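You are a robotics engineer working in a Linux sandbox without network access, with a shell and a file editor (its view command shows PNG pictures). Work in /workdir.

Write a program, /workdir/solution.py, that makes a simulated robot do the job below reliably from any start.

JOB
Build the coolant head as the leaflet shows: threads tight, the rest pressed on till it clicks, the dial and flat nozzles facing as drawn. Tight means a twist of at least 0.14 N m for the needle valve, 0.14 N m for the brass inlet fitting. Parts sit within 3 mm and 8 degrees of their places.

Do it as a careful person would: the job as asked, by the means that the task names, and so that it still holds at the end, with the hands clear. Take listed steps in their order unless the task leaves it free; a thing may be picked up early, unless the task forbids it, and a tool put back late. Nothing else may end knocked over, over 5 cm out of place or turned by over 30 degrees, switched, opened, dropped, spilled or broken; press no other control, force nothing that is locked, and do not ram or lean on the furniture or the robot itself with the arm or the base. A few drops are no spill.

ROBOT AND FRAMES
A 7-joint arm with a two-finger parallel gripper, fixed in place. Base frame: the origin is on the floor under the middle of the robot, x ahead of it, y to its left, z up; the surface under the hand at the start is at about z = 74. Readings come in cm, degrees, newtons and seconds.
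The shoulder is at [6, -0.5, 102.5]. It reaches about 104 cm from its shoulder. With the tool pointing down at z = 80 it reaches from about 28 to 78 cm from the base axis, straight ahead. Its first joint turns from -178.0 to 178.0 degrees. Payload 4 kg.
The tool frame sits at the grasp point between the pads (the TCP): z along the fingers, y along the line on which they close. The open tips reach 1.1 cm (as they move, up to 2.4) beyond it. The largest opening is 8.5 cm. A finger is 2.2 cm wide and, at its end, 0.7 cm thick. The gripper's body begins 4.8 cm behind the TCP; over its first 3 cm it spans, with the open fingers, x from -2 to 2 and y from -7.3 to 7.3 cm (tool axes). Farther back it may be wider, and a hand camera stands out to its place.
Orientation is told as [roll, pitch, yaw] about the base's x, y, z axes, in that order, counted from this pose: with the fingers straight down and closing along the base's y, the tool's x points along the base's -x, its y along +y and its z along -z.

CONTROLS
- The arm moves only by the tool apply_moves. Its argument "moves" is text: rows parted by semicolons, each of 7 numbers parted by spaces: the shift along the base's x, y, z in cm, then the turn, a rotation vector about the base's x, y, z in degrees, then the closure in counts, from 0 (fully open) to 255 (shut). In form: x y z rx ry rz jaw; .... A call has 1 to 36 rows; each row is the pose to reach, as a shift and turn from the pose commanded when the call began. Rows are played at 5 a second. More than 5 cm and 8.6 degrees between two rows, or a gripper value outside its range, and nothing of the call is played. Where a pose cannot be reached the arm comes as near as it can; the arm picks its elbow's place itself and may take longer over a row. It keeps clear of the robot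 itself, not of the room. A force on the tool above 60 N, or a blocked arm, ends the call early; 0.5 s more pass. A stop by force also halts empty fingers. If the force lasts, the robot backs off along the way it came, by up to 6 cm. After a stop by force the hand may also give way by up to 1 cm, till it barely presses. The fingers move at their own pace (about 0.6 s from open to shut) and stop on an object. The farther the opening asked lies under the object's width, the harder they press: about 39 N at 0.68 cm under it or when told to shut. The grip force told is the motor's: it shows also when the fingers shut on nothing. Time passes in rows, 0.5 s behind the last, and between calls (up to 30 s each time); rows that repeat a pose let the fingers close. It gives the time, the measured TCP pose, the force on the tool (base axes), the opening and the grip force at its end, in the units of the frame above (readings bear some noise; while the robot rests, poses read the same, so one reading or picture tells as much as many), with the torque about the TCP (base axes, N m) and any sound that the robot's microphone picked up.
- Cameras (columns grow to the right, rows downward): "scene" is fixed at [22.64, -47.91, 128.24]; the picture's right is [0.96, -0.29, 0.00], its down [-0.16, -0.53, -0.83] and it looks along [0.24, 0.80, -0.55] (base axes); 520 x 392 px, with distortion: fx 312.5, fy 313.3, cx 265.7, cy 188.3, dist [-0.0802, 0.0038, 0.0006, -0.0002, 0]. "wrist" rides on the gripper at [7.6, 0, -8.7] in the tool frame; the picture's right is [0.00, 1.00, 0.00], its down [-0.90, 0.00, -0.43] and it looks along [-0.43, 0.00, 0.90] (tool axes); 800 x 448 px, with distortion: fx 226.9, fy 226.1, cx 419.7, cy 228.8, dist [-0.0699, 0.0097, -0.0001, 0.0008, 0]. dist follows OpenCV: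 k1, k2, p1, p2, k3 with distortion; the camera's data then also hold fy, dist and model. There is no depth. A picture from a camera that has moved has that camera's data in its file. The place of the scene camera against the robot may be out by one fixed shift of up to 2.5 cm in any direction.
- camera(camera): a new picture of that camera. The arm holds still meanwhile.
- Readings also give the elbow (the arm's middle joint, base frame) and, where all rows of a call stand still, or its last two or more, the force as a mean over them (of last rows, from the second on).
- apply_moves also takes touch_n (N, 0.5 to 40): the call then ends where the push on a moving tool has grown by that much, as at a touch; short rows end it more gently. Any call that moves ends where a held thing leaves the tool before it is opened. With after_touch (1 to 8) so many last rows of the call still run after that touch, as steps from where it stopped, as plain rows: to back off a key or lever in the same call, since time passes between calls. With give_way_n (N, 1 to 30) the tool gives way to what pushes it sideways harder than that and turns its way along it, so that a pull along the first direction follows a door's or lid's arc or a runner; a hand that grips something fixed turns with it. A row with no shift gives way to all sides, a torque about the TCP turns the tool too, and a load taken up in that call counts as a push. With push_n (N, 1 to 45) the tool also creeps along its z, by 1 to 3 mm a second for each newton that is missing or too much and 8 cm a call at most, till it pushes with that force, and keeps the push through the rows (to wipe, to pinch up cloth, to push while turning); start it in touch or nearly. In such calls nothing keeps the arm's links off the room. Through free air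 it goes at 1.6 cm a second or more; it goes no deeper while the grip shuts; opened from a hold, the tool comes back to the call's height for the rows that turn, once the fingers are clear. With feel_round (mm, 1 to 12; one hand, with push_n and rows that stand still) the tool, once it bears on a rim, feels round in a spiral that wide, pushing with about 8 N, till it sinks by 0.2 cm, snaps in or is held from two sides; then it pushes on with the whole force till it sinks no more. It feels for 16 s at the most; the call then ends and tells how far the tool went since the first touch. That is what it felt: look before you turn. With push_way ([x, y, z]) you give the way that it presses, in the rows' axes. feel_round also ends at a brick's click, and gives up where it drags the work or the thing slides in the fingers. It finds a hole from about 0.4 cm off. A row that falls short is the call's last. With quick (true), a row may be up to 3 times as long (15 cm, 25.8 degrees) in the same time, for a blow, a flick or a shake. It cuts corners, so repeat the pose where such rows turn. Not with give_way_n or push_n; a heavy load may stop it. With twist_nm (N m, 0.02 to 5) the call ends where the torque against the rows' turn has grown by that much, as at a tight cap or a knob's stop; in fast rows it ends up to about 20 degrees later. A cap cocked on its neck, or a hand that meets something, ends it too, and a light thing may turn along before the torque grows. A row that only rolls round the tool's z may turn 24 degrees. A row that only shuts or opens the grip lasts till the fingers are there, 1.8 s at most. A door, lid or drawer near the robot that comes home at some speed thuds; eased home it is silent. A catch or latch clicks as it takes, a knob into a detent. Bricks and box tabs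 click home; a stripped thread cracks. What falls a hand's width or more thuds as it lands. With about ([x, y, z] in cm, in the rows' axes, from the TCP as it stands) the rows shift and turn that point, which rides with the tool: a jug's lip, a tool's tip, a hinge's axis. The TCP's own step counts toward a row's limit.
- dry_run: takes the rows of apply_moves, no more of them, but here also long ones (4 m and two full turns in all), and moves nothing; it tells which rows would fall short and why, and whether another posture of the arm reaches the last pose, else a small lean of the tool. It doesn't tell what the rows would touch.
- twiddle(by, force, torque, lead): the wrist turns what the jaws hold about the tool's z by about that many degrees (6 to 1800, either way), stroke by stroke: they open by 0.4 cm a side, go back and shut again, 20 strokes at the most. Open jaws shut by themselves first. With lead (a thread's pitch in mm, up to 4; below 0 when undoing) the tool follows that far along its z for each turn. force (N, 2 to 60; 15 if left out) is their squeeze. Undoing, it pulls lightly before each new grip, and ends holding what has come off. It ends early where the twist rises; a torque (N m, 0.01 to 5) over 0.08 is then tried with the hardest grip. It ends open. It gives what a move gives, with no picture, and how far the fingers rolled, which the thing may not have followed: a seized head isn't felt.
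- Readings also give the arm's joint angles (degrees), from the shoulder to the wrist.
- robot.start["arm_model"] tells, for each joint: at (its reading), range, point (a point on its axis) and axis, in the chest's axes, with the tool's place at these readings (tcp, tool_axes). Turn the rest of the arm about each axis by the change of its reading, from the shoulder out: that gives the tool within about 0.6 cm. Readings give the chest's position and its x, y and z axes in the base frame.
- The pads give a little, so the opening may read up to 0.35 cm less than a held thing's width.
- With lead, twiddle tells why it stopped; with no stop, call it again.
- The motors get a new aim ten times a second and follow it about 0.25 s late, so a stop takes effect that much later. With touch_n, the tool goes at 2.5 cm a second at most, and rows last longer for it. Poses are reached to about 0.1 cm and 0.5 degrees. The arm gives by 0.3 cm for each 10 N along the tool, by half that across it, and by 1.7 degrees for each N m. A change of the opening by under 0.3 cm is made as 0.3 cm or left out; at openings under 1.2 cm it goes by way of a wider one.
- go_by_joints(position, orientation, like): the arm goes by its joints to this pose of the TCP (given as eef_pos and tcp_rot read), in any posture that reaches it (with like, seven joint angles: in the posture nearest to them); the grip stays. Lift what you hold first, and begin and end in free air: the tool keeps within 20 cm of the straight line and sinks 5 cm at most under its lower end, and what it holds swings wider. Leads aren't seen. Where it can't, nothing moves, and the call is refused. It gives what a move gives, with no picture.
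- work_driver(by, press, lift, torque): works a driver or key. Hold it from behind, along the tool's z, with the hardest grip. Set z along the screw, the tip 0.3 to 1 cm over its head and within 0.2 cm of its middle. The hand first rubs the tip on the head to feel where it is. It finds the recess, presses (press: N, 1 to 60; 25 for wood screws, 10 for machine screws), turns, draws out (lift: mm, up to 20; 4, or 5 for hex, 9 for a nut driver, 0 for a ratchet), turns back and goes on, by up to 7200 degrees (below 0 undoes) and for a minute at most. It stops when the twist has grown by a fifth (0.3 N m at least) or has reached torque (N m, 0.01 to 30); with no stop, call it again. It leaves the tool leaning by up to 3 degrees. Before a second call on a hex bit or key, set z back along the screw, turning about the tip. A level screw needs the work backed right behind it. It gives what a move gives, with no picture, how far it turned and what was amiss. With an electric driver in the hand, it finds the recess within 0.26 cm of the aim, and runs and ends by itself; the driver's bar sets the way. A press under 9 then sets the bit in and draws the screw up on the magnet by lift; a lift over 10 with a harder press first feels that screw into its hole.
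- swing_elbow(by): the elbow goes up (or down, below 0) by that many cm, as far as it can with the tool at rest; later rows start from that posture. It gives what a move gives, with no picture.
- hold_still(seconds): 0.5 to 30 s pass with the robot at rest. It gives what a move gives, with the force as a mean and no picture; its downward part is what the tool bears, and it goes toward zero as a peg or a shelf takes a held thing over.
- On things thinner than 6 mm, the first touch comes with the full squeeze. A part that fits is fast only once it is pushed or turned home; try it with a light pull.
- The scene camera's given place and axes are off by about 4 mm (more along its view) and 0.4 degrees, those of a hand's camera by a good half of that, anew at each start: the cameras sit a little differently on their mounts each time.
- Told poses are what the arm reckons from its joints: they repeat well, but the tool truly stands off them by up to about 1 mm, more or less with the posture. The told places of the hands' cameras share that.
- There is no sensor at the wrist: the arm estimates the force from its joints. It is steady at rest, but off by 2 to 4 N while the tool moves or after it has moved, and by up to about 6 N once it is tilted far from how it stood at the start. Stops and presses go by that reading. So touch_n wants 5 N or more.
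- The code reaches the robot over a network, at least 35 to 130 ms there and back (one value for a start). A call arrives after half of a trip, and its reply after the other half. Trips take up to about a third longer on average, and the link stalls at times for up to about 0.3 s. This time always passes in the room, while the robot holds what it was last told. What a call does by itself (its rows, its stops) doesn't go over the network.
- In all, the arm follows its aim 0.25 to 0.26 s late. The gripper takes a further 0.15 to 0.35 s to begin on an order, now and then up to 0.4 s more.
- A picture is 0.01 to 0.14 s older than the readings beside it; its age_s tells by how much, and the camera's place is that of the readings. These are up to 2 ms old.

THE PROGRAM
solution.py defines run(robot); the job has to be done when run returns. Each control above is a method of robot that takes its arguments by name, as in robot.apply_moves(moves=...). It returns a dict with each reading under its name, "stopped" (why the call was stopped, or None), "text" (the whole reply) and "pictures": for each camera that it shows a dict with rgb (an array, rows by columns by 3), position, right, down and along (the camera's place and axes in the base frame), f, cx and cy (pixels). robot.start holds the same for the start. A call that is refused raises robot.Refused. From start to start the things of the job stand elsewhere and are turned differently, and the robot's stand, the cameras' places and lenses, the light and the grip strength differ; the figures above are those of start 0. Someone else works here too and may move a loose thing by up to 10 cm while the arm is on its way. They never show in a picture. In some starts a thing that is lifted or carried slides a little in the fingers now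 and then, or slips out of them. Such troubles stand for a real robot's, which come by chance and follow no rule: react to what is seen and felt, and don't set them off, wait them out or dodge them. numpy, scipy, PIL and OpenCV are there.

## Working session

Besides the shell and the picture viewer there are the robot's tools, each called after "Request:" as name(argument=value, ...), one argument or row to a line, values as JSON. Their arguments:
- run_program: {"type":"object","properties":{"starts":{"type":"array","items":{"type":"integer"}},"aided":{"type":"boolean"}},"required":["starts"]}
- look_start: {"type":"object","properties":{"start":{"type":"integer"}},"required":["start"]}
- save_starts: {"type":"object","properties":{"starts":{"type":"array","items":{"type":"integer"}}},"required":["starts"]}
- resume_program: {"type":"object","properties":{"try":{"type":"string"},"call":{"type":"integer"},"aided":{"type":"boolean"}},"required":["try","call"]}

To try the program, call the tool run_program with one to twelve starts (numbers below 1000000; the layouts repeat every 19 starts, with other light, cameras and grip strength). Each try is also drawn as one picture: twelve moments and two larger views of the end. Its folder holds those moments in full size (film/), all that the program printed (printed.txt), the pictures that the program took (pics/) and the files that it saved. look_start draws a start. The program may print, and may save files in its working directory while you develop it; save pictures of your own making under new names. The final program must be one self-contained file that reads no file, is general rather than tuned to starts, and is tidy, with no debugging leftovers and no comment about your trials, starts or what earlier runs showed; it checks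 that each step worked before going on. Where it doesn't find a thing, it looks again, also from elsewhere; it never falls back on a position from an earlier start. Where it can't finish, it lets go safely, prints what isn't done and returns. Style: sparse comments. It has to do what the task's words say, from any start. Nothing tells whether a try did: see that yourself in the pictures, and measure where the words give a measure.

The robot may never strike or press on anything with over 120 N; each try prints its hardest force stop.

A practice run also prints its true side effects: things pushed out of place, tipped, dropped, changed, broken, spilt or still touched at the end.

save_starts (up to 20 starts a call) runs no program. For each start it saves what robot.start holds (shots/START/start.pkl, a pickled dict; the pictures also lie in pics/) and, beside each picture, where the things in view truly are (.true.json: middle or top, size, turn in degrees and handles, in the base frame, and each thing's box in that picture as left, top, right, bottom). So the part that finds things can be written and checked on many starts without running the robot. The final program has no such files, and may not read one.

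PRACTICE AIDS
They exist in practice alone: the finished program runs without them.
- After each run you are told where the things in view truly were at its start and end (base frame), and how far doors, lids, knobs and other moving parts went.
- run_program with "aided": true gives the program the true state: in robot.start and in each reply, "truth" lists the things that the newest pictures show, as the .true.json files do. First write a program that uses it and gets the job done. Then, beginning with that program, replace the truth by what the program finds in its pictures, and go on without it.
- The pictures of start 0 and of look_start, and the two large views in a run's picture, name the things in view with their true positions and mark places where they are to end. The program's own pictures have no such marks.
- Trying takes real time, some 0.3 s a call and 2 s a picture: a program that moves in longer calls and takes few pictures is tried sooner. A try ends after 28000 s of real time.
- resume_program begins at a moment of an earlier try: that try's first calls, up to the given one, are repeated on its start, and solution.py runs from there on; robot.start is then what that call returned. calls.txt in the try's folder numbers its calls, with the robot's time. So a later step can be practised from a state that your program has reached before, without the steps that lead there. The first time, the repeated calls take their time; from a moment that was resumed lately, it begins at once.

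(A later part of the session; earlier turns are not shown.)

```bash
cd /workdir && cat src/e_plan.py src/f_grasp.py src/z_job.py
```

```text
# ---------------------------------------------------------------- getting about

class Pilot:
    """Moves the hand, and what it holds, clear of everything on the bench."""

    def __init__(self, arm, bench):
        self.arm, self.bench, self.chain = arm, bench, arm.chain
        self.relief = self.outline = None

    def links_clear(self, relief, q):
        joints = self.chain.forward(q)[2]
        line = joints[:, 3, None] + np.linspace(0, 1, 12)[:, None] * (joints[:, 5] - joints[:, 3])[:, None]
        return relief.clear(line[:, :, None] + np.vstack([ring(5.0, 0.0, 8), ring(3.5, -3.5, 6), [-5 * Z]]))

    def postures(self, *poses):
        relief = self.bench.relief()
        return [q for q in self.chain.postures(poses, self.arm.joints)[:30] if self.links_clear(relief, q[None])]

    def line_clear(self, a, b):
        return self.relief.clear(np.array([pose(self.outline) for pose in [a] + between(a, b, 1.0, 4.0)]))

    def swing_clear(self, a, b):
        """Whether the joints may go straight from one posture to another."""
        q = np.linspace(a, b, int(np.abs(b - a).max() / 0.035) + 2)
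        p, R = self.chain.forward(q)[:2]
        chord = p[-1] - p[0]
        share = np.clip((p - p[0]) @ chord / (chord @ chord + 1e-9), 0, 1)
        if np.linalg.norm(p - p[0] - share[:, None] * chord, axis=1).max() > 17 or p[:, 2].min() < p[[0, -1], 2].min() - 4:
            return False
        return self.links_clear(self.relief, q) and self.relief.clear(self.outline @ R.transpose(0, 2, 1) + p[:, None])

    def exits(self, pose, q):
        """Ways up from a pose into free air, each with the posture at its end."""
        way, inward = [pose], heading(azimuth(self.chain.shoulder - pose.p))
        found, least = [(way, q)], min(6, self.chain.ease(pose) - 2)
        for rise in (2, 2, 3, 3, 4, 5, 6):
            for drift in (0, 0.8, -0.8):
                end = way[-1] + rise * (Z + drift * inward)
                new, there = self.chain.solve(end, q[None])
                if there[0] and self.chain.ease(end) >= least and (not drift or self.line_clear(way[-1], end)):
                    way, q = way + [end], new[0]
                    found.append((way, q))
                    break
            else:
                break
        return [(way, q) for way, q in found if self.relief.clear(way[-1](self.outline))]

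    def route(self, goal, posture):
        """The way up, the stops in the air with their postures, and the way down."""
        ups, downs = self.exits(self.arm.pose, self.arm.joints), self.exits(goal, posture)
        for (up, a), (down, b) in sorted(itertools.product(ups, downs), key=lambda pair: len(pair[0][0] + pair[1][0])):
            if self.swing_clear(a, b):
                return up[1:], [(down[-1], b)], down[-2::-1]
        for share, bend in itertools.product((0.5, 0.0, 1.0), ([15, 0, 85, 0, 80], [20, 0, 100, 0, 0], [0, 0, 90, 0, 45])):
            via = self.arm.joints + share * (posture - self.arm.joints)
            via[1:6] = np.radians(bend) + [0, 0, 0, via[4], 0]
            up = next((up for up, a in ups if self.swing_clear(a, via)), None)
            down, b = next(((down, b) for down, b in downs if up and self.swing_clear(via, b)), (None, None))
            if down:
                p, R = self.chain.forward(via[None])[:2]
                return up[1:], [(Pose(R[0], p[0]), via), (down[-1], b)], down[-2::-1]
        return None

    def travel(self, goal, *then, gap=None):
        """Takes the hand to a pose, opening it to gap, in a posture from which it can go on through the poses then."""
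        arm, self.relief = self.arm, self.bench.relief()
        skins = [hand_skin(round(width, 1)) for width in {arm.gap, arm.gap if gap is None else gap}]
        self.outline = np.vstack([points[::every] for both in skins for points, every in zip(both, (7, 2))]
                                 + [part.held(part.kind.points) for part in self.bench.parts if part.held])
        postures, tried = self.postures(goal, *then), []
        if postures and np.abs(postures[0] - arm.joints).max() < 0.4 and arm.near(goal, 8, 20) and self.line_clear(arm.pose, goal):
            return self.follow([], [], [goal], goal, gap)
        for posture in postures:
            if len(tried) < 4 and all(np.abs(posture - q).max() > 0.5 for q in tried):
                tried.append(posture)
                route = self.route(goal, posture)
                if route and self.follow(*route, goal, gap):
                    return True
        raise Trouble("there is no clear way for the hand")

    def follow(self, up, stops, down, goal, gap):
        """Goes along a route; False if the robot turns one of its stops down."""
        arm = self.arm
        arm.slide(*up)
        if gap is not None and not (up and arm.stopped):
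            arm.fingers(gap)
        if (up and arm.stopped) or not all(arm.jump(*stop) for stop in stops):
            if arm.stopped:
                raise Trouble("the hand was stopped on its way")
            return False
        if not (arm.slide(*down) and arm.settle(goal)):
            raise Trouble("the hand did not get to its place")
        return True


# ---------------------------------------------------------------- choosing grips

HOVER = 4.5
THREADED = (VALVE, INLET)


class Grip:
    """Where the tool goes and how the part then sits in it; square if that is sure enough to fit the part."""

    def __init__(self, tool, pose, width, risk, square):
        self.tool, self.held, self.width, self.risk, self.square = tool, tool.inv() * pose, width, risk, square
        self.opening, self.cost = FULL_GAP, 0.5 * (angle(tool.R[:, 2], -Z) / 45) ** 2


def breadth(kind, held):
    return float(np.ptp(held(kind.points)[:, 1]))


def off_ground(tool, width, ground):
    tips = box((-1.1, 1.1), (-width / 2 - .72, width / 2 + .72), (tip_reach(width),))
    return tool + Z * max(0.0, ground + 0.3 - tool(tips)[:, 2].min())


def by_zone(kind, pose, R, ground):
    """The tool's pose, with axes R, that has a lying part's zone between the pads, and the length of their touch."""
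    (low, high), tip = kind.zone, tip_reach(kind.width)
    tool = Pose(R, pose(Z * (low + high) / 2) - R[:, 2] * (tip - 1.1))
    along = np.arange(-3, kind.length + 3, 0.02)
    for _ in range(3):
        tool = off_ground(tool, kind.width, ground)
        x, _, z = tool.inv()(pose(along[:, None] * Z)).T
        touch = along[(np.abs(x) < 1.1) & (z < tip) & (z > tip - 3.75)]
        if not len(touch):
            return tool, 0.0
        tool += pose.R[:, 2] * max(high - touch[-1], low - touch[0])
    return off_ground(tool, kind.width, ground), np.ptp(touch)


def standing_width(kind):
    return {GAUGE: 2.2, INLET: 2.4}.get(kind, kind.width)


def by_crown(kind, pose, R):
    return Pose(R, pose(Z * (kind.crown + 1.1)) - R[:, 2] * (tip_reach(standing_width(kind)) - 1.1))


def square_grips(part, ground):
    """Grips across the part's axis, at the place meant for it."""
    kind, pose, axis = part.kind, part.pose, part.pose.R[:, 2]
    if part.lying:
        for tilt, bank in itertools.product((15, 28, 38, 45, 51, 57, 61, 64), (0,) if kind.flat else (0, -14, 14, -28, 28)):
            tool, touch = by_zone(kind, pose, spin(axis * bank) @ aim(azimuth(-axis), tilt), ground)
            if touch > 0.7:
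                yield Grip(tool, pose, kind.width, abs(bank) / 30 + 3 * max(0, 1.3 - touch), True)
    else:
        for az, tilt in itertools.product(range(0, 360, 180 if kind.flat else 15), (0, 15, 30, 45, 58)):
            tool = by_crown(kind, pose, aim(azimuth(pose.R[:, 0]) + az, tilt))
            yield Grip(off_ground(tool, standing_width(kind), ground), pose, standing_width(kind), 0.0, True)


def any_grips(part, ground):
    """Grips from any side and at any place where the pads find opposite faces of a lying part."""
    surface = part.pose(part.kind.surface)
    for az, tilt, lift in itertools.product(range(0, 360, 15), (-20, 0, 20, 40, 52, 62), (0, 0.4)):
        tool = Pose(aim(azimuth(part.pose.R[:, 2]) + az, tilt), part.pose(part.kind.mark) - 5 * Z)
        tool = off_ground(tool, 2.0, ground + lift)
        ahead = heading(azimuth(part.pose.R[:, 2]) + az)
        along = (surface - tool([0, 0, tip_reach(2.0) - 1.1])) @ ahead
        for shift in np.arange(along.min(), along.max(), max(0.4, np.ptp(along) / 15)):
            x, y, z = (tool + ahead * shift).inv()(surface).T
            outside = np.maximum(np.abs(x) - 1.1, z - tip_reach(2.0))
            sure, maybe = outside < -0.15, outside < 0.2
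            if sure.sum() < 20 or not 0.9 < np.ptp(y[maybe]) < min(7.5, np.ptp(y[sure]) + 0.3):
                continue
            low, high = y[sure].min(), y[sure].max()
            a, b = (np.c_[x, z][sure & (np.abs(y - side) < 0.04)] for side in (low, high))
            askew = np.linalg.norm(np.maximum(0, np.maximum(a.min(0) - b.max(0), b.min(0) - a.max(0)))) / (high - low)
            spread = min(np.linalg.norm(np.ptp(side, axis=0)) for side in (a, b))
            touch = (tool + ahead * shift)(np.insert((a.mean(0) + b.mean(0)) / 2, 1, 0))
            if askew < 0.45:
                centred = tool + ahead * shift + tool.R[:, 1] * (low + high) / 2 + tool.R[:, 2] * (tip_reach(2.0) - tip_reach(high - low))
                risk = 5 * askew + max(0, 1.3 - spread) + 2 * lift + abs((touch - part.pose(part.kind.mark)) @ ahead) / 2.5
                yield Grip(centred, part.pose, high - low, risk + 2 * (np.ptp(y[maybe]) - high + low), False)


class Planner:
    """Weighs poses of the hand by the room round it and by how far the joints are from their ends."""

    def __init__(self, pilot):
        self.pilot, self.bench, self.chain = pilot, pilot.bench, pilot.chain

    def squeeze(self, relief, tool, gap):
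        fingers, body = (tool(points) for points in hand_skin(round(gap, 1)))
        if fingers[:, 2].min() < self.bench.table + 0.2 or body[:, 2].min() < self.bench.table + 0.5:
            return np.inf
        room = min(relief.room(fingers), 0.7 * relief.room(body))
        return np.interp(room, (.15, .3, .45, .75, 1.0), (3.0, 1.2, 0.5, 0.1, 0.0)) if room > 0.14 else np.inf

    def strain(self, *tools):
        ease = min(self.chain.ease(tool) for tool in tools)
        return max(0.0, 15 - ease) / 10 if ease > 0 else np.inf

    def grip(self, part, seat, near=None):
        """The best grip on a part: a square one to take it straight to its seat, or one to lay it down afresh."""
        ground = max(self.bench.table, part.pose(part.kind.points)[:, 2].min())
        squares = [grip for grip in square_grips(part, ground) if angle(grip.held.R[:, 2], -Z) < 68]
        direct = self.best(part, squares, seat, near) if seat and not part.propped else None
        if direct and direct.risk < 1.8:
            return direct
        fetch = self.best(part, list((any_grips if part.lying else square_grips)(part, ground)), None, near)
        return fetch if fetch and (not direct or fetch.risk + 1.0 < direct.risk) else direct

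    def best(self, part, grips, seat, near):
        around, without, best = self.bench.relief(), self.bench.relief(part), None
        for grip in grips:
            grip.square = seat is not None
            grip.risk += sum(1.5 for old in part.tried if apart(old.p, grip.tool.p) < 1 and turn_between(old.R, grip.tool.R) < 10)
            grip.cost += 0.5 * (angle(grip.held.R[:, 2], -Z) / 45) ** 2 * grip.square
            grip.cost += min(0.4, turn_between(near.R, grip.tool.R) / 25) if near else 0
        for grip in sorted(grips, key=lambda grip: grip.risk + grip.cost):
            limit = best.risk + best.cost - grip.cost if best else np.inf
            grip.risk += self.strain(grip.tool, grip.tool + Z * HOVER) if grip.risk < limit else 0
            closed = self.squeeze(without, grip.tool, grip.width) if grip.risk < limit else np.inf
            if grip.risk + closed >= limit:
                continue
            openings = [(min(grip.width + spare, FULL_GAP), risk) for spare, risk in ((2.4, 0), (3.6, .05), (1.6, .2), (1.1, .6), (.7, 1.5))]
            risk, grip.opening = min(((max(closed, self.squeeze(without, grip.tool, gap)) + risk, gap) for gap, risk in openings
                                      if self.squeeze(around, grip.tool, gap) < np.inf), default=(np.inf, FULL_GAP))
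            grip.risk += risk
            extra = np.inf if grip.risk >= limit else self.seating(part, grip, seat)[0] if seat else self.attitude(part.kind, grip)[0]
            if grip.risk + extra < limit and self.pilot.postures(grip.tool + Z * HOVER, grip.tool):
                best, grip.cost = grip, grip.cost + extra
        return best

    def seating(self, part, grip, seat):
        """The cost and the tool's pose for putting a part's end at the mouth of its seat, and how deep it can go."""
        kind, options = part.kind, []
        relief = self.bench.relief(part, *[host for host in self.bench.parts if host.seat and apart(host.pose.p, seat.p) < 1])
        lowest = grip.held.inv()(hand_skin(round(grip.width, 1))[0])[:, 2].min()
        depth = kind.depth if kind in NOZZLES else min(kind.depth, lowest - 0.25)
        for yaw in range(-180, 180, 180 if kind.flat and kind in NOZZLES else 15):
            tool = seat * Pose(spin(Z * yaw), np.zeros(3)) * grip.held.inv()
            cost = self.strain(tool - Z * depth, tool + Z * 3) + (kind is GAUGE) * abs(yaw) / 200
            cost += angle(tool.R[:, 2], unit(heading(azimuth(seat.p - self.chain.shoulder)) * 0.3 - Z)) / 200
            gaps = (grip.width, breadth(kind, grip.held) + 1.2)
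            if depth > 0.74 and cost < np.inf and all(self.squeeze(relief, tool - Z * depth, gap) < np.inf for gap in gaps):
                options.append((cost + max(self.squeeze(relief, tool - Z * (depth - 0.5), gap) for gap in gaps), tool, depth))
        options.sort(key=lambda option: option[0])
        return next((option for option in options[:4] if self.pilot.postures(option[1] + Z * 3, option[1] - Z * depth)), (np.inf, None, 0))

    def attitude(self, kind, grip):
        """The cost of laying a held part down, by how far it has to fall, and its pose for that over the origin."""
        fingers, body = hand_skin(round(grip.width, 1))
        options = []
        for roll in range(0, 360, 180 if kind.flat else 10):
            pose = resting(kind, 0, 0, 0, kind.lean, 0) * Pose(spin(Z * roll), np.zeros(3))
            tool = pose * grip.held.inv()
            lift = max(0.0, 0.28 - tool(fingers)[:, 2].min(), 0.7 - tool(body)[:, 2].min())
            options.append((3 * lift + tool.R[2, 2], lift, pose + Z * lift))
        _, lift, pose = min(options, key=lambda option: option[0])
        return lift if lift < 0.9 else np.inf, pose

    def laying(self, part, grip):
        """The tool's pose for laying a part where, and so that, it is easy to take again."""
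        kind, bench, relief = part.kind, self.bench, self.bench.relief(part)
        attitude = self.attitude(kind, grip)[1]
        free = ndimage.distance_transform_edt((bench.usable & (relief.heights < bench.table))[::4, ::4])[::5, ::5] * 4 * CELL
        reach, options = max(kind.mark[2], kind.length - kind.mark[2]), []
        for spot, room in zip(bench.grid(20)[free > reach + 1.5], free[free > reach + 1.5] - reach):
            cost = abs(apart(spot, self.chain.shoulder) - 50) / 12 + max(0, 7 - room) / 3 + apart(spot, bench.manifold.p) / 50
            cost += sum(1.0 for old in part.tried if apart(old.p, spot) < 6)
            options += [(cost + abs(abs(turn) - 110) / 60, spot, azimuth(spot - self.chain.shoulder) + turn) for turn in range(-170, 180, 20)]
        for _, spot, az in sorted(options, key=lambda option: option[0])[:1500]:
            tool = Pose(spin(Z * az), spot) * attitude * grip.held.inv()
            rest = resting(kind, *spot[:2], az, kind.lean, bench.table)
            again = by_zone(kind, rest, aim(az + 180, 45 + 0.6 * kind.lean), bench.table)[0]
            if self.strain(tool, tool + Z * HOVER, again, again + Z * HOVER) < 0.5 \
                    and max(self.squeeze(relief, tool, min(grip.width + 2, FULL_GAP)), self.squeeze(relief, again, 7.0)) < 0.2 \
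                    and self.pilot.postures(tool + Z * HOVER, tool):
                return tool
        raise Trouble(f"there is no place to lay the {kind.name}")

    def from_above(self, part, opening):
        """The tool's poses for taking a part that stands in its seat and for turning it as far as it needs."""
        kind, relief, options = part.kind, self.bench.relief(part), []
        turn = wrap(azimuth(part.seat.R[:, 0]) - azimuth(part.pose.R[:, 0])) if kind.flat else 0.0
        strokes = (-90, -45, 45, 90) if kind in THREADED else ()
        for az, tilt in itertools.product(range(0, 360, 180 if kind.flat else 15), (0, -15, 15, -30, 30, 45) if kind.flat else (0,)):
            tool = by_crown(kind, part.pose, aim(azimuth(part.pose.R[:, 0]) + az, tilt))
            way = [tool.turned(Z * by, part.pose.p) for by in np.linspace(0, turn, int(abs(turn) / 15) + 2)]
            cost = max(self.squeeze(relief, pose + Z * 0.3, opening) for pose in way + [tool.turned(Z * by, tool.p) for by in strokes])
            cost += self.strain(*way, tool + Z * HOVER) + abs(tilt) / 40
            options.append((cost + abs(wrap(azimuth(tool.R[:, 0]) - azimuth(tool.p - self.chain.shoulder))) / 200, way))
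        for cost, way in sorted(options, key=lambda option: option[0]):
            if cost < np.inf and self.pilot.postures(way[0] + Z * HOVER, *way):
                return way
        raise Trouble(f"the {kind.name} cannot be reached from above")


# ---------------------------------------------------------------- the job

LENS = np.array([7.6, 0.0, -8.7])
BENCH_TOP = 74.0


class Job:
    def __init__(self, robot):
        self.robot, self.arm = robot, Arm(robot)
        self.bench = Bench(self.arm.chain.shoulder, BENCH_TOP)
        self.pilot = Pilot(self.arm, self.bench)

    def view_from(self, lens, az, tilt):
        """A picture with the camera at a place, or None if the arm cannot get there."""
        R = aim(az, tilt)
        try:
            self.pilot.travel(Pose(R, lens - R @ LENS))
        except Trouble:
            return None
        return self.arm.look()

    def view_round(self, bearing, distance, tilt):
        lens = self.arm.chain.shoulder * [1, 1, 0] + distance * heading(bearing) + Z * (self.bench.table + 38)
        return self.view_from(lens, bearing, tilt)

    def find_manifold(self):
        bench, views = self.bench, []
        for distance, bearing in itertools.product((54, 66), (15, -10, 40, -35, 65, -60, 90, -85)):
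            view = self.view_round(bearing, distance, 15)
            if view:
                views.append(view)
                bench.find_manifold(view)
            if bench.manifold:
                break
        else:
            raise Trouble("the manifold is nowhere to be seen")
        centre = bench.manifold.p
        out = azimuth(centre - self.arm.chain.shoulder)
        for twist, tilt, back, height in ((80, 0, 3, 27), (80, 45, 15, 31), (0, 35, 6, 30), (-80, 45, 15, 31), (-80, 0, 3, 27)):
            inward = max(0, apart(centre, self.arm.chain.shoulder) - 56) * (twist != 0)
            lens = centre - back * heading(out + twist) - inward * heading(out) + Z * height
            views.append(self.view_from(lens, out + twist, tilt))
        return [view for view in views if view]

    def overview(self):
        middle = azimuth(self.bench.manifold([0, -10, 0]) - self.arm.chain.shoulder)
        places = [(middle + turn, 47, 10) for turn in (-39, -13, 13, 39)] + [(middle + turn, 69, 25) for turn in (39, 13, -13, -39)]
        return [view for view in (self.view_round(*place) for place in places) if view]
```

```bash
cd /workdir && cat dev/mk.sh dev/dbg.py dev/e9.py dev/last.sh dev/lib.py tmp/p1.py
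```

```text
cd /workdir; cat src/[a-z]_*.py dev/dbg.py dev/$1.py > solution.py; python3 -m py_compile solution.py; date +%T


np.set_printoptions(precision=2,suppress=True,linewidth=170)
import time as _time
_KNOWN=('t:','eef_pos','tcp_rot','contact_force','wrist_torque','finger_gap','grasp_force','joint','elbow','chest','mean force')
_LOG=[]
def log(*a):
    _LOG.append(' '.join(str(x) for x in a)); open('log.txt','a').write(_LOG[-1]+'\n')
class Spy:
    def __init__(s,robot): s.r=robot; s.start=robot.start; s.Refused=robot.Refused; s.n=0
    def __getattr__(s,name):
        f=getattr(s.r,name)
        def call(**kw):
            try: o=f(**kw)
            except s.Refused as e:
                s.n+=1; log('   #%d'%s.n,name,'REFUSED',str(e)[:200]); raise
            s.n+=1
            if 'eef_pos' not in o: log('   #%d'%s.n,name); return o
            ex=[l[:110] for l in o['text'].split('\n') if not l.startswith(_KNOWN)]
            arg={k:v for k,v in kw.items() if k not in('moves','position','orientation','like')}
            if 'moves' in kw: r=kw['moves'].split(';'); arg='%dr [%s] %s'%(len(r),' '.join('%g'%round(float(v),2) for v in r[-1].split()),arg or '')
            if 'like' in kw: arg='dq %d'%np.abs(np.array(kw['like'])-o['joint angles']).max()
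            log('   #%d'%s.n,name[:5],arg,'t',o['t'],'p',*o['eef_pos'],'q',*[round(v) for v in o['joint angles']],'F',*[round(v,1) for v in o.get('mean force',o['contact_force'])],'gap',o['finger_gap'],*ex)
            return o
        return call
def run(robot):
    job=Job(Spy(robot)); t=_time.time()
    views=job.find_manifold(); views+=job.overview()
    job.bench.calibrate(views); m=job.bench.manifold
    print(len(views),m.p,azimuth(m.R[:,0]),job.arm.eye.shift,job.arm.eye.turn,_time.time()-t)
cd /workdir; date +%T; d=$(ls -d runs/* | tail -1); echo $d; cat $d/printed.txt | cut -c1-${1:-400}; cp $d/shots.png tmp/v.png 2>/dev/null
import glob,json,sys,pickle,time
for f in sorted(glob.glob('/workdir/src/[a-z]_*.py')): exec(compile(open(f).read(),f,'exec'))
np.set_printoptions(precision=2,suppress=True,linewidth=170)
CT=np.array([[0,1,0],[-.9029,0,-.4299],[-.4299,0,.9029]]).T
def loadpic(path):
    p=json.load(open(path+'.json')); p['rgb']=cv2.imread(path+'.png')[...,::-1].copy(); return p
def loadview(path,eye,gap=8.5):
    p=loadpic(path)
    R=Rotation.from_matrix(np.array([p[k] for k in ('right','down','along')]).T@CT.T).as_matrix()
    return View(p,eye,Pose(R,np.array(p['position'])-R@LENS),gap)
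def save(path,rgb): cv2.imwrite(path,np.ascontiguousarray(rgb[...,::-1]))
def mont(ims,c):
    h,w=max(i.shape[0] for i in ims),max(i.shape[1] for i in ims)
    r=(len(ims)+c-1)//c
    o=np.zeros((r*h,c*w,3),np.uint8)
    for k,i in enumerate(ims):
        o[k//c*h:k//c*h+i.shape[0],k%c*w:k%c*w+i.shape[1]]=i
    return o
def overlay(view,kind,pose,size=320,pad=1.0,rgb=None):
    uv=view.project(pose(kind.points)); c=(uv.min(0)+uv.max(0))/2; h=(uv.max(0)-uv.min(0)).max()/2+pad*view.scale(pose.p); k=size/2/h
    M=np.array([[k,0,size/2-k*c[0]],[0,k,size/2-k*c[1]]])
    im=cv2.warpAffine(view.rgb if rgb is None else rgb,M,(size,size),flags=cv2.INTER_CUBIC)
    for _,v in kind.pieces:
        cv2.polylines(im,[cv2.convexHull(np.round(((view.project(pose(v))-c)*k+size/2)*16).astype(np.int32))],True,(0,255,0),1,cv2.LINE_AA,4)
    return im
def truth(s):
    T={}
    for c in ('scene','wrist'):
        for t in json.load(open(f'/workdir/shots/{s%19}/pics/000_{c}.true.json'))['things']: T[(t['name'],tuple(t['centre']))]=t
    return list(T.values())
def folder(n): return [d for d in sorted(glob.glob(f'/workdir/runs/01[567]_start{n}'))][-1]
class Dummy:
    class Refused(Exception): pass
    def __init__(s,n): s.start=pickle.load(open(f'/workdir/shots/{n%19}/start.pkl','rb'))
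def survey_views(n,job):
    F=[f[:-4] for f in sorted(glob.glob(folder(n)+'/pics/*_wrist.png')) if not f.split('/')[-1].startswith('000')]
    return [loadview(f,job.arm.eye) for f in F]
def tname(kind): return {'inlet fitting':'inlet','stopper':'stopper'}.get(kind.name,kind.name.replace(' hose',' coolant hose'))
def restore(n):
    job=Job(Dummy(n)); b=job.bench; d=pickle.load(open(f'/workdir/tmp/b{n}.pkl','rb')); e=job.arm.eye
    e.shift,e.turn,e.bench=d['eye']; b.floor=d['floor'].astype(np.float32); b.usable=d['usable']; b.table=d['table']; b.manifold=Pose(*d['man'])
    b.fixtures=[([MANIFOLD,VALVE_BLOCK,HOSE_BLOCK][i],Pose(R,p)) for i,R,p in d['fix']]
    b.parts=[Part(KIT[i],Pose(R,p),(),pr) for i,R,p,pr in d['parts']]
    return job
def tint(view):
    pal=np.array([[255,0,0],[220,220,0],[255,130,0],[0,80,255],[160,0,200],[255,255,255],[50,50,50]],np.float32)
    return np.clip(view.maps@pal,0,255).astype(np.uint8)
def topmap(b,k=0.4):
    h=b.relief().heights-b.table
    im=cv2.applyColorMap(np.clip(h/30*255,0,255).astype(np.uint8),cv2.COLORMAP_JET)[...,::-1].copy()
    im[h<-1]=(90,90,90); im[(h<-1)&b.usable]=(200,190,170)
    for p in b.others():
        a,c=[tuple(int(v) for v in b.cells(p.pose(Z*z))[::-1]) for z in (p.kind.length,0)]
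        cv2.circle(im,c,4,(255,0,255),-1)
    for r in (50,70,90): cv2.circle(im,(750,750),int(r/CELL),(0,0,0),1)
    im=im[750:1500,150:1400][::-1,::-1]
    return cv2.resize(im,None,fx=k,fy=k,interpolation=cv2.INTER_AREA)
exec(open('dev/lib.py').read())
def seats(b):
    ports=[b.manifold*Pose(spin(Z*90),h) for h in MANIFOLD.holes]
    return [*ports[1:5],ports[0],ports[5],ports[10],*ports[6:10],*[p+Z*(h.length-h.depth) for p,h in zip(ports[6:10],HOSES)]]
def desc(part,g): 
    rel=angle(g.held.R[:,2]*[1,1,1],Y); return f'{g.risk:.1f} t{angle(g.tool.R[:,2],-Z):.0f}'+('' if g.square else f' a{min(rel,180-rel):.0f} w{g.width:.1f}')
for n in map(int,sys.argv[1:]):
    job=restore(n); b=job.bench; pl=Planner(job.pilot); out=[]; t=time.time()
    first={id(p):pl.grip(p,None) for p in b.parts if p.kind in NOZZLES and abs(b.manifold.inv()(p.middle)[0])<12 and abs(b.manifold.inv()(p.middle)[1])<22}
    for kind,seat in zip(KIT,seats(b)):
        part=[p for p in b.parts if p.kind is kind and not p.seat][0]; s=kind.name[:2]+kind.name.split()[-1][:3]+':'
        for hop in range(3):
            g=pl.grip(part,seat)
            if (g is None or g.risk>2) and first.get(id(part)) and not hop: s+='<first '+desc(part,first[id(part)])+'>'
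            if g is None: s+=f'NONE d{apart(part.middle,b.shoulder):.0f} rel{wrap(azimuth(part.pose.R[:,2])-azimuth(part.middle-b.shoulder)):.0f}'; break
            if g.square:
                if g.risk>1.2 or g.cost>2.5: s+=f'[{desc(part,g)} c{g.cost:.1f}]'
                break
            s+=f'({desc(part,g)})' if g.risk>1.2 else '()'
            try: tool=pl.laying(part,g)
            except Trouble: s+='NOLAY'; break
            p=tool*g.held; part.pose=resting(kind,*p(kind.mark)[:2],azimuth(p.R[:,2]),kind.lean,b.table); part.propped=False
        else: s+='LOOP'
        part.seat=seat; part.pose=(pl.seating(part,g,seat)[1]*g.held if g and g.square else seat)-Z*(kind.depth-.3)
        if kind not in NOZZLES+HOSES[1:]:
            try:
                w=pl.from_above(part,standing_width(kind)+1.6)
                if kind is GAUGE: s+=f'turn{len(w)*15-22} t{angle(w[0].R[:,2],-Z):.0f}'
            except Trouble: s+='NOTOP'
        part.pose=seat-Z*kind.depth
        if s[-1]!=':': out.append(s)
    print(n,round(time.time()-t),*out,flush=True)
```

```bash
cd /workdir && (OMP_NUM_THREADS=1 python3 tmp/p1.py 19 20 21 22 23 24 25 26 27 28 > tmp/o1.txt 2>&1 & OMP_NUM_THREADS=1 python3 tmp/p1.py 29 30 31 32 33 34 35 36 37 > tmp/o2.txt 2>&1; wait); cat tmp/o1.txt tmp/o2.txt
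```

```text
19 10 neval:() ststo:() prgau:turn53 t0 flnoz:[1.3 t61 c1.7] fanoz:()[0.0 t61 c2.8]
20 11 neval:() infit:() prgau:turn53 t0 sthos:() nenoz:() ronoz:[1.4 t45 c1.7] flnoz:<first 1.7 t0 a16 w4.0>(2.5 t20 a34 w4.1) fanoz:()[0.0 t64 c3.3]
21 13 neval:(1.7 t0 a20 w4.5) neval:() infit:() prgau:()turn8 t15 sthos:() flnoz:()[0.0 t57 c2.6] fanoz:[0.4 t57 c3.3]
22 12 neval:(1.5 t0 a14 w4.5) infit:() ststo:() prgau:(1.3 t20 a90 w1.5)turn8 t0 fanoz:()
23 11 neval:() infit:() ststo:() prgau:()turn8 t30 flnoz:()[0.4 t57 c2.6] fanoz:[0.8 t61 c3.2]
24 10 neval:() ststo:() prgau:()turn38 t0 sthos:(1.2 t20 a0 w6.8) ronoz:() fanoz:()[0.0 t64 c2.9]
25 12 neval:(1.5 t40 a20 w4.5) neval:(1.5 t0 a14 w4.5) neval:() infit:(1.6 t0 a90 w2.6) ststo:() prgau:turn23 t0 nenoz:(1.6 t20 a46 w2.4) flnoz:() fanoz:[0.0 t57 c2.8]
26 14 neval:() neval:(2.8 t20 a14 w4.3) neval:(1.3 t0 a20 w4.5) infit:() prgau:()turn38 t0 sthos:() nenoz:() ronoz:() flnoz:()[0.0 t51 c2.9] fanoz:()[0.0 t64 c2.9]
27 11 neval:(2.4 t0 a20 w4.5) neval:() ststo:() prgau:()turn53 t0 nenoz:[1.3 t40 c2.1] flnoz:()[0.0 t64 c2.7] fanoz:()[0.0 t61 c3.2]
28 10 neval:() infit:() ststo:() prgau:turn8 t0 nenoz:(1.8 t20 a90 w2.0) ronoz:() flnoz:() fanoz:[0.4 t45 c3.5]
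29 13 neval:(1.7 t0 a20 w4.5) neval:(1.6 t0 a14 w4.5) neval:() infit:() ststo:() prgau:()turn38 t0 flnoz:(1.8 t20 a61 w2.3) fanoz:()[0.0 t61 c3.1]
30 9 neval:[1.8 t38 c0.9] prgau:turn8 t0 sthos:(1.4 t0 a90 w2.0) ronoz:() fanoz:()[0.0 t61 c3.1]
31 10 neval:() infit:() prgau:turn38 t0 ronoz:() flnoz:[0.5 t45 c2.6]
32 13 neval:() infit:() ststo:() prgau:turn53 t0 sthos:() nenoz:() ronoz:() flnoz:(1.6 t0 a16 w4.0)[0.0 t64 c2.7] fanoz:[0.0 t57 c3.5]
33 10 neval:() infit:() prgau:turn53 t0 ronoz:() flnoz:[0.0 t64 c3.1] fanoz:()[0.0 t64 c3.7]
34 13 neval:() neval:() neval:(1.7 t20 a1 w4.2) prgau:turn53 t0 sthos:(6.7 t62 a45 w2.3) nenoz:() ronoz:() flnoz:[0.0 t61 c2.6] fanoz:()[0.0 t61 c3.8]
35 11 neval:() neval:(1.6 t0 a20 w4.5) infit:() prgau:turn38 t0 sthos:() ronoz:[1.4 t45 c1.7] flnoz:() fanoz:[0.0 t45 c4.2]
36 11 neval:[1.6 t20 c1.3] neval:() neval:() ststo:[1.3 t28 c1.5] prgau:turn8 t0 sthos:() nenoz:() ronoz:[1.2 t51 c1.6]
37 10 neval:() neval:() infit:() prgau:turn38 t0 flnoz:[0.0 t45 c2.6] fanoz:()[0.0 t64 c2.9]
```

View /workdir/start0/pics/000_scene.png

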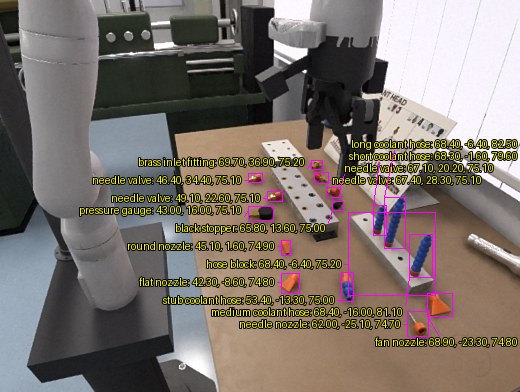

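```bash
cd /workdir && cat tmp/d1.py; ls runs | head -40; for d in runs/009* runs/010* runs/011* runs/012* runs/013*; do echo == $d; ls $d; grep -h -i -E "twid|twist|rolled|heard" $d/printed.txt | cut -c1-420 | head -8; done
```

```text
exec(open('dev/lib.py').read())
for n in map(int,sys.argv[1:]):
    job=Job(Dummy(n)); b=job.bench; V=survey_views(n,job); t=time.time()
    for v in V:
        if not b.manifold: b.find_manifold(v)
    b.calibrate(V); job.arm.eye.learn_bench(V); t1=time.time()
    b.parts=b.find_blocks(V); t2=time.time()
    b.map_surroundings(V,6.5); t3=time.time()
    want=list(KIT)
    for p in b.parts:
        if p.kind in want: want.remove(p.kind)
    miss=b.search(want,V); t4=time.time()
    b.map_surroundings(V,1.5)
    T=truth(n); out=[]; errs=[]
    for p in b.parts:
        c=[t for t in T if tname(p.kind) in t['name']]
        if not c: out.append(f'{p.kind.name} no truth {p.middle}'); continue
        t=min(c,key=lambda t:apart(t['centre'],p.middle)); e=p.middle-t['centre']; errs.append(e)
        if np.linalg.norm(e)>.6 or p.propped: out.append(f'{p.kind.name} {e} {"propped" if p.propped else ""}')
    print(n,'fix',len(b.fixtures),'miss',[k.name for k in miss],'rms',np.sqrt(np.median(np.square(errs),0)),out,'t',round(t2-t1),round(t3-t2),round(t4-t3),flush=True)
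    pickle.dump(dict(floor=b.floor.astype(np.float16),usable=b.usable,table=b.table,man=(b.manifold.R,b.manifold.p),fix=[([MANIFOLD,VALVE_BLOCK,HOSE_BLOCK].index(f),p.R,p.p) for f,p in b.fixtures],
        eye=(job.arm.eye.shift,job.arm.eye.turn,job.arm.eye.bench),parts=[(KIT.index(p.kind),p.pose.R,p.pose.p,p.propped) for p in b.parts]),open(f'tmp/b{n}.pkl','wb'))
002_start1
003_start0
004_start0
005_start0
006_start1
006_start10
006_start13
006_start16
006_start2
006_start3
006_start5
006_start6
006_start9
007_start0
008_start0
009_start0
010_start0
011_start0
012_start0
013_start0
014_start0
015_start19
015_start25
015_start35
016_start19
016_start20
016_start21
016_start22
016_start23
016_start24
016_start26
016_start27
016_start28
017_start29
017_start30
017_start31
017_start32
017_start33
017_start34
017_start36
== runs/009_start0
calls.txt
film
film.png
pics
printed.txt
shots.png
solution.py
twiddle t 97.2 p [54.13, 28.14, 80.73]  F [0.33 0.53 0.29] T [0.23, 0.13, 0.06] gap 3.8 0.1 ['fingers rolled: 720.0', 'strokes: 5'] 
twiddle t 136.9 p [54.17, 28.19, 80.56]  F [1.41 0.12 1.66] T [0.16, 0.27, 0.11] gap 3.8 0.0 ['fingers rolled: 322.0', 'strokes: 4', 'stopped: the twist at the wrist rose to the torque asked for'] the twist at the wrist rose to the torque asked for
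twiddle t 148.7 p [54.17, 28.2, 80.59]  F [ 0.68  0.02 -0.02] T [0.13, 0.06, 0.03] gap 3.8 0.0 ['fingers rolled: 2.0', 'strokes: 2', 'stopped: the twist at the wrist rose to the torque asked for'] the twist at the wrist rose to the torque asked for
== runs/010_start0
calls.txt
film
film.png
pics
printed.txt
shots.png
solution.py
press t 138.0 p [58.78, 6.59, 82.67]  F [-7.53  2.03 22.33] T [0.4, 0.3, 0.0] gap 2.2 39.0 ['heard: snap'] 
== runs/011_start0
calls.txt
film
film.png
pics
printed.txt
shots.png
solution.py
== runs/012_start0
calls.txt
film
film.png
pics
printed.txt
shots.png
solution.py
feel t 33.1 p [58.7, 22.58, 84.19] m-g [0. 0. 0.]  F [-0.04 -0.23  8.69] T [0.1, 0.1, 0.05] gap 1.98 38.9 ['the tool went since the first touch: [-0.37, -0.21, -1.69]', 'heard: snap', 'stopped in row 10: it sank and bears again, or is held from two sides; the commanded pose is now the measured one']
heard: snap
press t 83.2 p [58.85, 22.72, 86.62] m-g [0.02 0.01 0.62]  F [-3.06 -0.84 11.62] T [0.17, 0.18, 0.2] gap 2.09 38.9 ['heard: snap']
== runs/013_start0
calls.txt
film
film.png
pics
printed.txt
shots.png
solution.py
twiddle t 46.5 p [56.4, 33.8, 84.32] m-g [0. 0. 0.]  F [2.32 0.83 4.31] T [-0.02, 0.16, 0.13] gap 0.0 31.1 ['fingers rolled: 0.0', 'strokes: 0', 'stopped: the jaws are shut, and hold nothing']
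twiddle 0.2 t 77.8 p [56.46, 33.5, 80.3] m-g [0. 0. 0.]  F [-0.64  0.19  0.17] T [0.16, -0.15, -0.03] gap 4.1 0.1 ['fingers rolled: 200.0', 'strokes: 3']
twiddle 0.3 t 97.2 p [56.55, 33.59, 80.35] m-g [0. 0. 0.]  F [-0.62 -0.02  0.29] T [0.13, 0.02, 0.17] gap 4.1 0.0 ['fingers rolled: 200.0', 'strokes: 3']
twiddle 0.45 t 116.7 p [56.45, 33.52, 80.31] m-g [0. 0. 0.]  F [-0.02 -0.27  1.9 ] T [0.32, 0.07, 0.08] gap 4.1 0.0 ['fingers rolled: 200.0', 'strokes: 3']
twiddle 0.6 t 136.1 p [56.49, 33.5, 80.23] m-g [0. 0. 0.]  F [0.36 0.68 1.17] T [0.01, 0.0, 0.11] gap 4.1 0.2 ['fingers rolled: 200.0', 'strokes: 3']
twiddle 0.8 t 156.1 p [56.51, 33.47, 80.19] m-g [0. 0. 0.]  F [-0.45  1.2   0.98] T [-0.17, 0.08, 0.16] gap 4.1 0.0 ['fingers rolled: 200.0', 'strokes: 3']
twiddle 1.1 t 175.2 p [56.46, 33.5, 80.06] m-g [0. 0. 0.]  F [0.76 0.88 0.21] T [0.02, 0.11, 0.11] gap 4.07 0.1 ['fingers rolled: 200.0', 'strokes: 2']
```

```bash
cd /workdir && cat runs/013_start0/printed.txt | cut -c1-330; cat dev/e8.py; cat dev/e6.py; cat runs/012_start0/printed.txt | cut -c1-300 | tail -30
```

```text
probe t 11.0 p [56.45, 25.41, 81.05] m-g [-0.05  0.01 -0.05] err [-0.05  0.01 -0.05] [-0.09 -0.03  0.  ] F [0.4 0.4 1.3] T [0.21, 0.07, 0.11] gap 0.0 31.0 
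   q [26.1, 47.9, -1.0, 78.5, 1.0, 53.6, -7.4] ease 63
TOP 77.39 [ 1.1 -0.3  2.6]
hover t 19.2 p [67.46, 35.64, 80.34] m-g [0.06 0.03 0.07] err [0.06 0.03 0.07] [0.23 0.01 0.01] F [ 0.3 -0.2 -0.2] T [0.23, 0.03, -0.11] gap 3.38 0.0 
   q [34.3, 50.9, 5.4, 97.6, 4.6, -13.5, -9.6] ease 44
located inlet fitting [  69.7    36.83 -150.84] 4.6
tip height 0.29999999999999716
down t 21.6 p [67.45, 35.54, 76.75] m-g [ 0.01 -0.03 -0.02] err [ 0.01 -0.03 -0.02] [0.19 0.1  0.05] F [ 1.4  0.1 -0.3] T [0.05, 0.16, -0.11] gap 3.38 0.2 
shut t 23.2 p [67.44, 35.53, 76.74] m-g [ 0.   -0.04 -0.03]  F [ 1.37 -0.03 -0.3 ] T [0.04, 0.16, -0.11] gap 1.48 38.9 
lift t 24.8 p [67.43, 35.48, 81.77] m-g [-0.01 -0.09 -0.  ]  F [ 1.1  0.1 -2.4] T [0.16, 0.11, -0.12] gap 1.48 39.1 
over t 31.0 p [55.48, 34.5, 85.21] m-g [-0.08 -0.01  0.  ] err [-0.08 -0.01  0.  ] [-0.19  0.04  0.04] F [ 0.8 -0.9 -0.3] T [0.46, -0.08, 0.04] gap 1.48 38.7 
   q [59.5, 56.6, 7.8, 69.8, 40.9, 69.0, 60.1] ease 45
near t 32.2 p [55.57, 34.49, 82.98] m-g [ 0.01 -0.02 -0.03] err [ 0.01 -0.02 -0.03] [-0.26 -0.03  0.04] F [ 1.2 -1.6  0.6] T [0.68, -0.06, 0.23] gap 1.48 38.6 
touch t 34.2 p [55.59, 34.52, 82.63] m-g [0. 0. 0.]  F [ 1.5 -1.9  1.7] T [0.55, 0.09, 0.35] gap 1.48 38.5 ["stopped in row 6: the force on the tool changed by as much as was asked; the commanded pose now lies on the row's line, as far along as the tool got"]
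depth 0.07
open t 35.9 p [55.59, 34.52, 82.63] m-g [0. 0. 0.]  F [ 1.22 -1.78  1.73] T [0.57, 0.13, 0.35] gap 2.77 0.1 
around t 44.0 p [56.59, 34.15, 83.93] m-g [0.05 0.65 1.73] err [0.05 0.65 1.73] [ 1.22 -0.1   0.41] F [-2.2  3.6 24. ] T [0.39, 0.38, -0.02] gap 2.89 4.1 
twiddle t 46.5 p [56.4, 33.8, 84.32] m-g [0. 0. 0.]  F [2.32 0.83 4.31] T [-0.02, 0.16, 0.13] gap 0.0 31.1 ['fingers rolled: 0.0', 'strokes: 0', 'stopped: the jaws are shut, and hold nothing']
[33.1, 50.7, 0.1, 65.5, -1.5, 64.0, -2.6]
probe t 50.6 p [56.51, 33.49, 85.12] m-g [-0.03 -0.01  0.02] err [-0.03 -0.01  0.02] [-0.06 -0.13  0.1 ] F [0.3 0.4 1. ] T [0.04, 0.07, 0.01] gap 0.0 31.6 
   q [34.8, 49.8, 2.9, 65.7, -2.3, 64.4, -11.9] ease 52
TOP 81.94 [1.1 0.7 1.9]
hex t 58.0 p [56.47, 33.51, 80.28] m-g [-0.07  0.01 -0.02] err [-0.07  0.01 -0.02] [-0.41  0.11 -0.3 ] F [ 0.4 -0.2  1.3] T [0.05, 0.0, 0.32] gap 3.8 0.1 
twiddle 0.2 t 77.8 p [56.46, 33.5, 80.3] m-g [0. 0. 0.]  F [-0.64  0.19  0.17] T [0.16, -0.15, -0.03] gap 4.1 0.1 ['fingers rolled: 200.0', 'strokes: 3']
twiddle 0.3 t 97.2 p [56.55, 33.59, 80.35] m-g [0. 0. 0.]  F [-0.62 -0.02  0.29] T [0.13, 0.02, 0.17] gap 4.1 0.0 ['fingers rolled: 200.0', 'strokes: 3']
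twiddle 0.45 t 116.7 p [56.45, 33.52, 80.31] m-g [0. 0. 0.]  F [-0.02 -0.27  1.9 ] T [0.32, 0.07, 0.08] gap 4.1 0.0 ['fingers rolled: 200.0', 'strokes: 3']
twiddle 0.6 t 136.1 p [56.49, 33.5, 80.23] m-g [0. 0. 0.]  F [0.36 0.68 1.17] T [0.01, 0.0, 0.11] gap 4.1 0.2 ['fingers rolled: 200.0', 'strokes: 3']
twiddle 0.8 t 156.1 p [56.51, 33.47, 80.19] m-g [0. 0. 0.]  F [-0.45  1.2   0.98] T [-0.17, 0.08, 0.16] gap 4.1 0.0 ['fingers rolled: 200.0', 'strokes: 3']
twiddle 1.1 t 175.2 p [56.46, 33.5, 80.06] m-g [0. 0. 0.]  F [0.76 0.88 0.21] T [0.02, 0.11, 0.11] gap 4.07 0.1 ['fingers rolled: 200.0', 'strokes: 2']
def touchtop(a,xy,z):
    a.jaw=255; a.go(Pose(aim(20),[xy[0],xy[1],z+2.4+1.2]),88,'probe'); a.rel([0,0,-2],step=.12,touch_n=5); print('TOP',a.pose.p[2]-2.4,a.force); a.rel([0,0,2],step=1)
def run(robot):
    a=XA(robot)
    a.jump(Pose(aim(20),[54,20,95]))
    touchtop(a,(56.5,25.4),77.5)
    H=tiltpick(a,INLET,69.69,36.83,-152,45,4.2,-.3,1.7,3.4,z=92)
    port=np.array([56.54,33.5,77.5])
    seat(a,INLET,H,port,135,88)
    a.fingers(2.8); a.tell('open'); standing(a,INLET,*port[:2],76.7,'released')
    a.rel([0,0,5],step=1)
    R=aim(30); a.jump(Pose(R,port+[0,0,10])); standing(a,INLET,*port[:2],76.7,'above')
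    G=Pose(R,port+[0,0,4.7]); a.to(G,'around',step=1)
    a.note(robot.twiddle(by=1800,force=15,torque=0.2,lead=1.5)); a.goal=a.pose; a.tell('twiddle'); print(a.reply['joint angles']); standing(a,INLET,*port[:2],76.3,'turned')
    a.rel([0,0,4],step=1); touchtop(a,port,81.5)
    a.fingers(3.8); a.to(Pose(R,port+[0,0,2.8]),'hex',step=1)
    for tq in (.2,.3,.45,.6,.8,1.1):
        a.note(robot.twiddle(by=200,force=15,torque=tq,lead=1.5)); a.goal=a.pose; a.tell('twiddle %s'%tq)
    standing(a,INLET,*port[:2],76.3,'turned')
def run(robot):
    a=XA(robot)
    H=tiltpick(a,STOPPER,65.8,13.6,-150,45,2.35,-.2,1.55,3.6,z=97)
    port=np.array([54.24,6.51,77.5])
    seat(a,STOPPER,H,port,-140,88,depth=2.4)
    a.fingers(3.2); a.tell('open'); standing(a,STOPPER,*port[:2],76.4,'released')
    a.rel(-a.pose.R[:,2]*4,step=1)
    a.jaw=255; R=aim(20); a.go(Pose(R,port+[0,0,7.5]),88,'above'); P=standing(a,STOPPER,*port[:2],76.4,'above')
    a.rel([0,0,-4],'touch',step=.3,touch_n=5)
    pressdown(a,'press',14,.2)
    a.rel([0,0,3],'up',step=1); standing(a,STOPPER,*port[:2],75.9,'pressed')
    H=tiltpick(a,GAUGE,43.08,16.06,-4,45,5.0,-.2,1.4,6,z=92)
    port=np.array([58.83,6.51,77.5])
    seat(a,GAUGE,H,port,-150,92,depth=2.4)
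    a.fingers(5.6); a.tell('open'); standing(a,GAUGE,*port[:2],76.4,'released',-60)
    a.rel(-a.pose.R[:,2]*5,step=1)
    a.jaw=counts(4.5); R=aim(-60); a.go(Pose(R,port+[0,0,11]),90,'above'); P=standing(a,GAUGE,*port[:2],76.4,'above',-60)
    G=Pose(R,port+[0,0,5.2]); a.to(G,'around',step=1); a.settle(G); a.fingers(0); a.tell('grip')
    a.to(Pose(aim(90),G.p),'turned',turn=8); standing(a,GAUGE,*port[:2],76.4,'turned',90)
    pressdown(a,'press',14,.2)
    a.fingers(4); a.rel([0,0,4],'up',step=1); standing(a,GAUGE,*port[:2],75.9,'pressed',90)
stopped in row 10: it sank and bears again, or is held from two sides; the commanded pose is now the measured one
open t 35.1 p [58.78, 22.68, 84.1] m-g [ 0.08  0.1  -0.09]  F [ 0.31 -0.09  0.89] T [0.08, 0.04, 0.13] gap 3.38 0.1 
up t 36.7 p [58.75, 22.74, 89.17] m-g [ 0.05  0.16 -0.02]  F [ 0.1  0.1 -0.4] T [0.16, -0.18, 0.02] gap 3.38 0.1 
hover t 41.7 p [45.21, 1.6, 80.26] m-g [ 0.07  0.01 -0.08] err [ 0.07  0.01 -0.08] [0.01 0.06 0.28] F [0.8 2.1 0.1] T [-0.21, 0.2, -0.11] gap 3.69 0.0 
   q [-59.8, 60.8, -44.4, 109.8, -13.0, 40.0, 121.7] ease 31
located round nozzle [ 45.21   1.58 -96.66] 1.1
tip height 0.4565455795388118
down t 44.2 p [45.2, 1.46, 76.86] m-g [0.   0.02 0.02] err [0.   0.02 0.02] [-0.19  0.09  0.34] F [1.3 3.2 0.6] T [-0.25, 0.24, -0.13] gap 3.69 0.2 
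shut t 45.9 p [45.19, 1.46, 76.86] m-g [-0.01  0.02  0.02]  F [1.17 3.03 0.63] T [-0.22, 0.23, -0.13] gap 2.05 38.6 
lift t 47.5 p [45.15, 1.45, 81.8] m-g [-0.05  0.01 -0.04]  F [ 1.   1.7 -0.6] T [-0.22, 0.18, -0.09] gap 2.05 38.0 
over t 56.3 p [58.18, 20.88, 89.29] m-g [-0.02 -0.04 -0.04] err [-0.02 -0.04 -0.04] [ 0.21 -0.63  0.05] F [0.1 2.3 0.2] T [0.01, 0.29, -0.28] gap 2.05 39.0 
   q [-19.1, 44.5, -21.6, 108.6, -77.0, 40.2, -37.2] ease 24
near t 57.6 p [58.23, 20.9, 87.07] m-g [ 0.03 -0.02 -0.06] err [ 0.03 -0.02 -0.06] [ 0.26 -0.18  0.11] F [ 1.   1.9 -0.5] T [0.14, 0.27, -0.12] gap 2.05 38.9 
touch t 59.9 p [58.26, 21.05, 86.57] m-g [0. 0. 0.]  F [1.4 3.5 0.9] T [0.09, 0.11, -0.16] gap 2.05 39.3 ["stopped in row 7: the force on the tool changed by as much as was asked; the commanded pose now lies on the row's line, as far along as the tool got"]
depth 0.25
open t 61.7 p [58.18, 20.86, 86.6] m-g [-0.08 -0.19  0.03]  F [ 1.18  2.9  -0.59] T [-0.06, 0.18, -0.23] gap 3.23 0.0 
above t 70.2 p [58.78, 22.57, 92.13] m-g [-0.05 -0.14  0.03] err [-0.05 -0.14  0.03] [ 0.29 -0.21 -0.2 ] F [0.4 0.4 0.8] T [0.06, 0.13, 0.12] gap 3.23 0.0 
   q [17.6, 42.0, -10.5, 68.9, 7.2, 69.5, -8.1] ease 47
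around t 72.0 p [58.76, 22.55, 87.36] m-g [-0.07 -0.16 -0.04] err [-0.07 -0.16 -0.04] [ 0.29 -0.21 -0.3 ] F [0.4 0.3 1. ] T [0.02, 0.1, 0.21] gap 3.23 0.0 
grip t 74.6 p [58.82, 22.7, 87.42] m-g [-0.01 -0.01  0.02]  F [0.09 1.19 0.57] T [0.04, 0.11, 0.07] gap 2.09 38.9 
press t 75.8 p [58.85, 22.72, 87.32] m-g [0.02 0.01 0.12]  F [-0.51  1.18  2.96] T [0.07, 0.17, 0.04] gap 2.09 38.5 
press t 77.1 p [58.85, 22.73, 87.24] m-g [0.02 0.02 0.24]  F [-1.1   0.7   5.15] T [0.1, 0.1, 0.04] gap 2.09 38.6 
press t 78.3 p [58.85, 22.74, 87.21] m-g [0.02 0.03 0.41]  F [-1.89  0.29  7.14] T [0.09, 0.1, 0.03] gap 2.09 38.3 
press t 79.5 p [58.84, 22.74, 87.16] m-g [0.01 0.03 0.56]  F [-2.9  -0.18  9.9 ] T [0.03, 0.19, 0.04] gap 2.09 39.6 
press t 80.7 p [58.84, 22.73, 87.05] m-g [0.01 0.02 0.65]  F [-3.52 -0.38 10.92] T [0.07, 0.09, 0.02] gap 2.09 39.2 
press t 82.0 p [58.84, 22.73, 87.0] m-g [0.01 0.02 0.8 ]  F [-4.26 -0.76 13.05] T [-0.02, 0.11, 0.02] gap 2.09 38.7 
press t 83.2 p [58.85, 22.72, 86.62] m-g [0.02 0.01 0.62]  F [-3.06 -0.84 11.62] T [0.17, 0.18, 0.2] gap 2.09 38.9 ['heard: snap']
press t 84.4 p [58.85, 22.72, 86.62] m-g [0.02 0.01 0.82]  F [-3.87 -1.34 13.94] T [0.19, 0.21, 0.2] gap 2.09 38.2 
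press t 85.6 p [58.85, 22.72, 86.62] m-g [0.02 0.01 1.02]  F [-4.89 -1.77 17.06] T [0.18, 0.24, 0.2] gap 2.09 38.7 
up t 89.5 p [58.88, 22.73, 91.65] m-g [0.05 0.02 0.05]  F [ 0.7  0.5 -0.1] T [0.08, 0.03, 0.04] gap 3.34 0.1 
```

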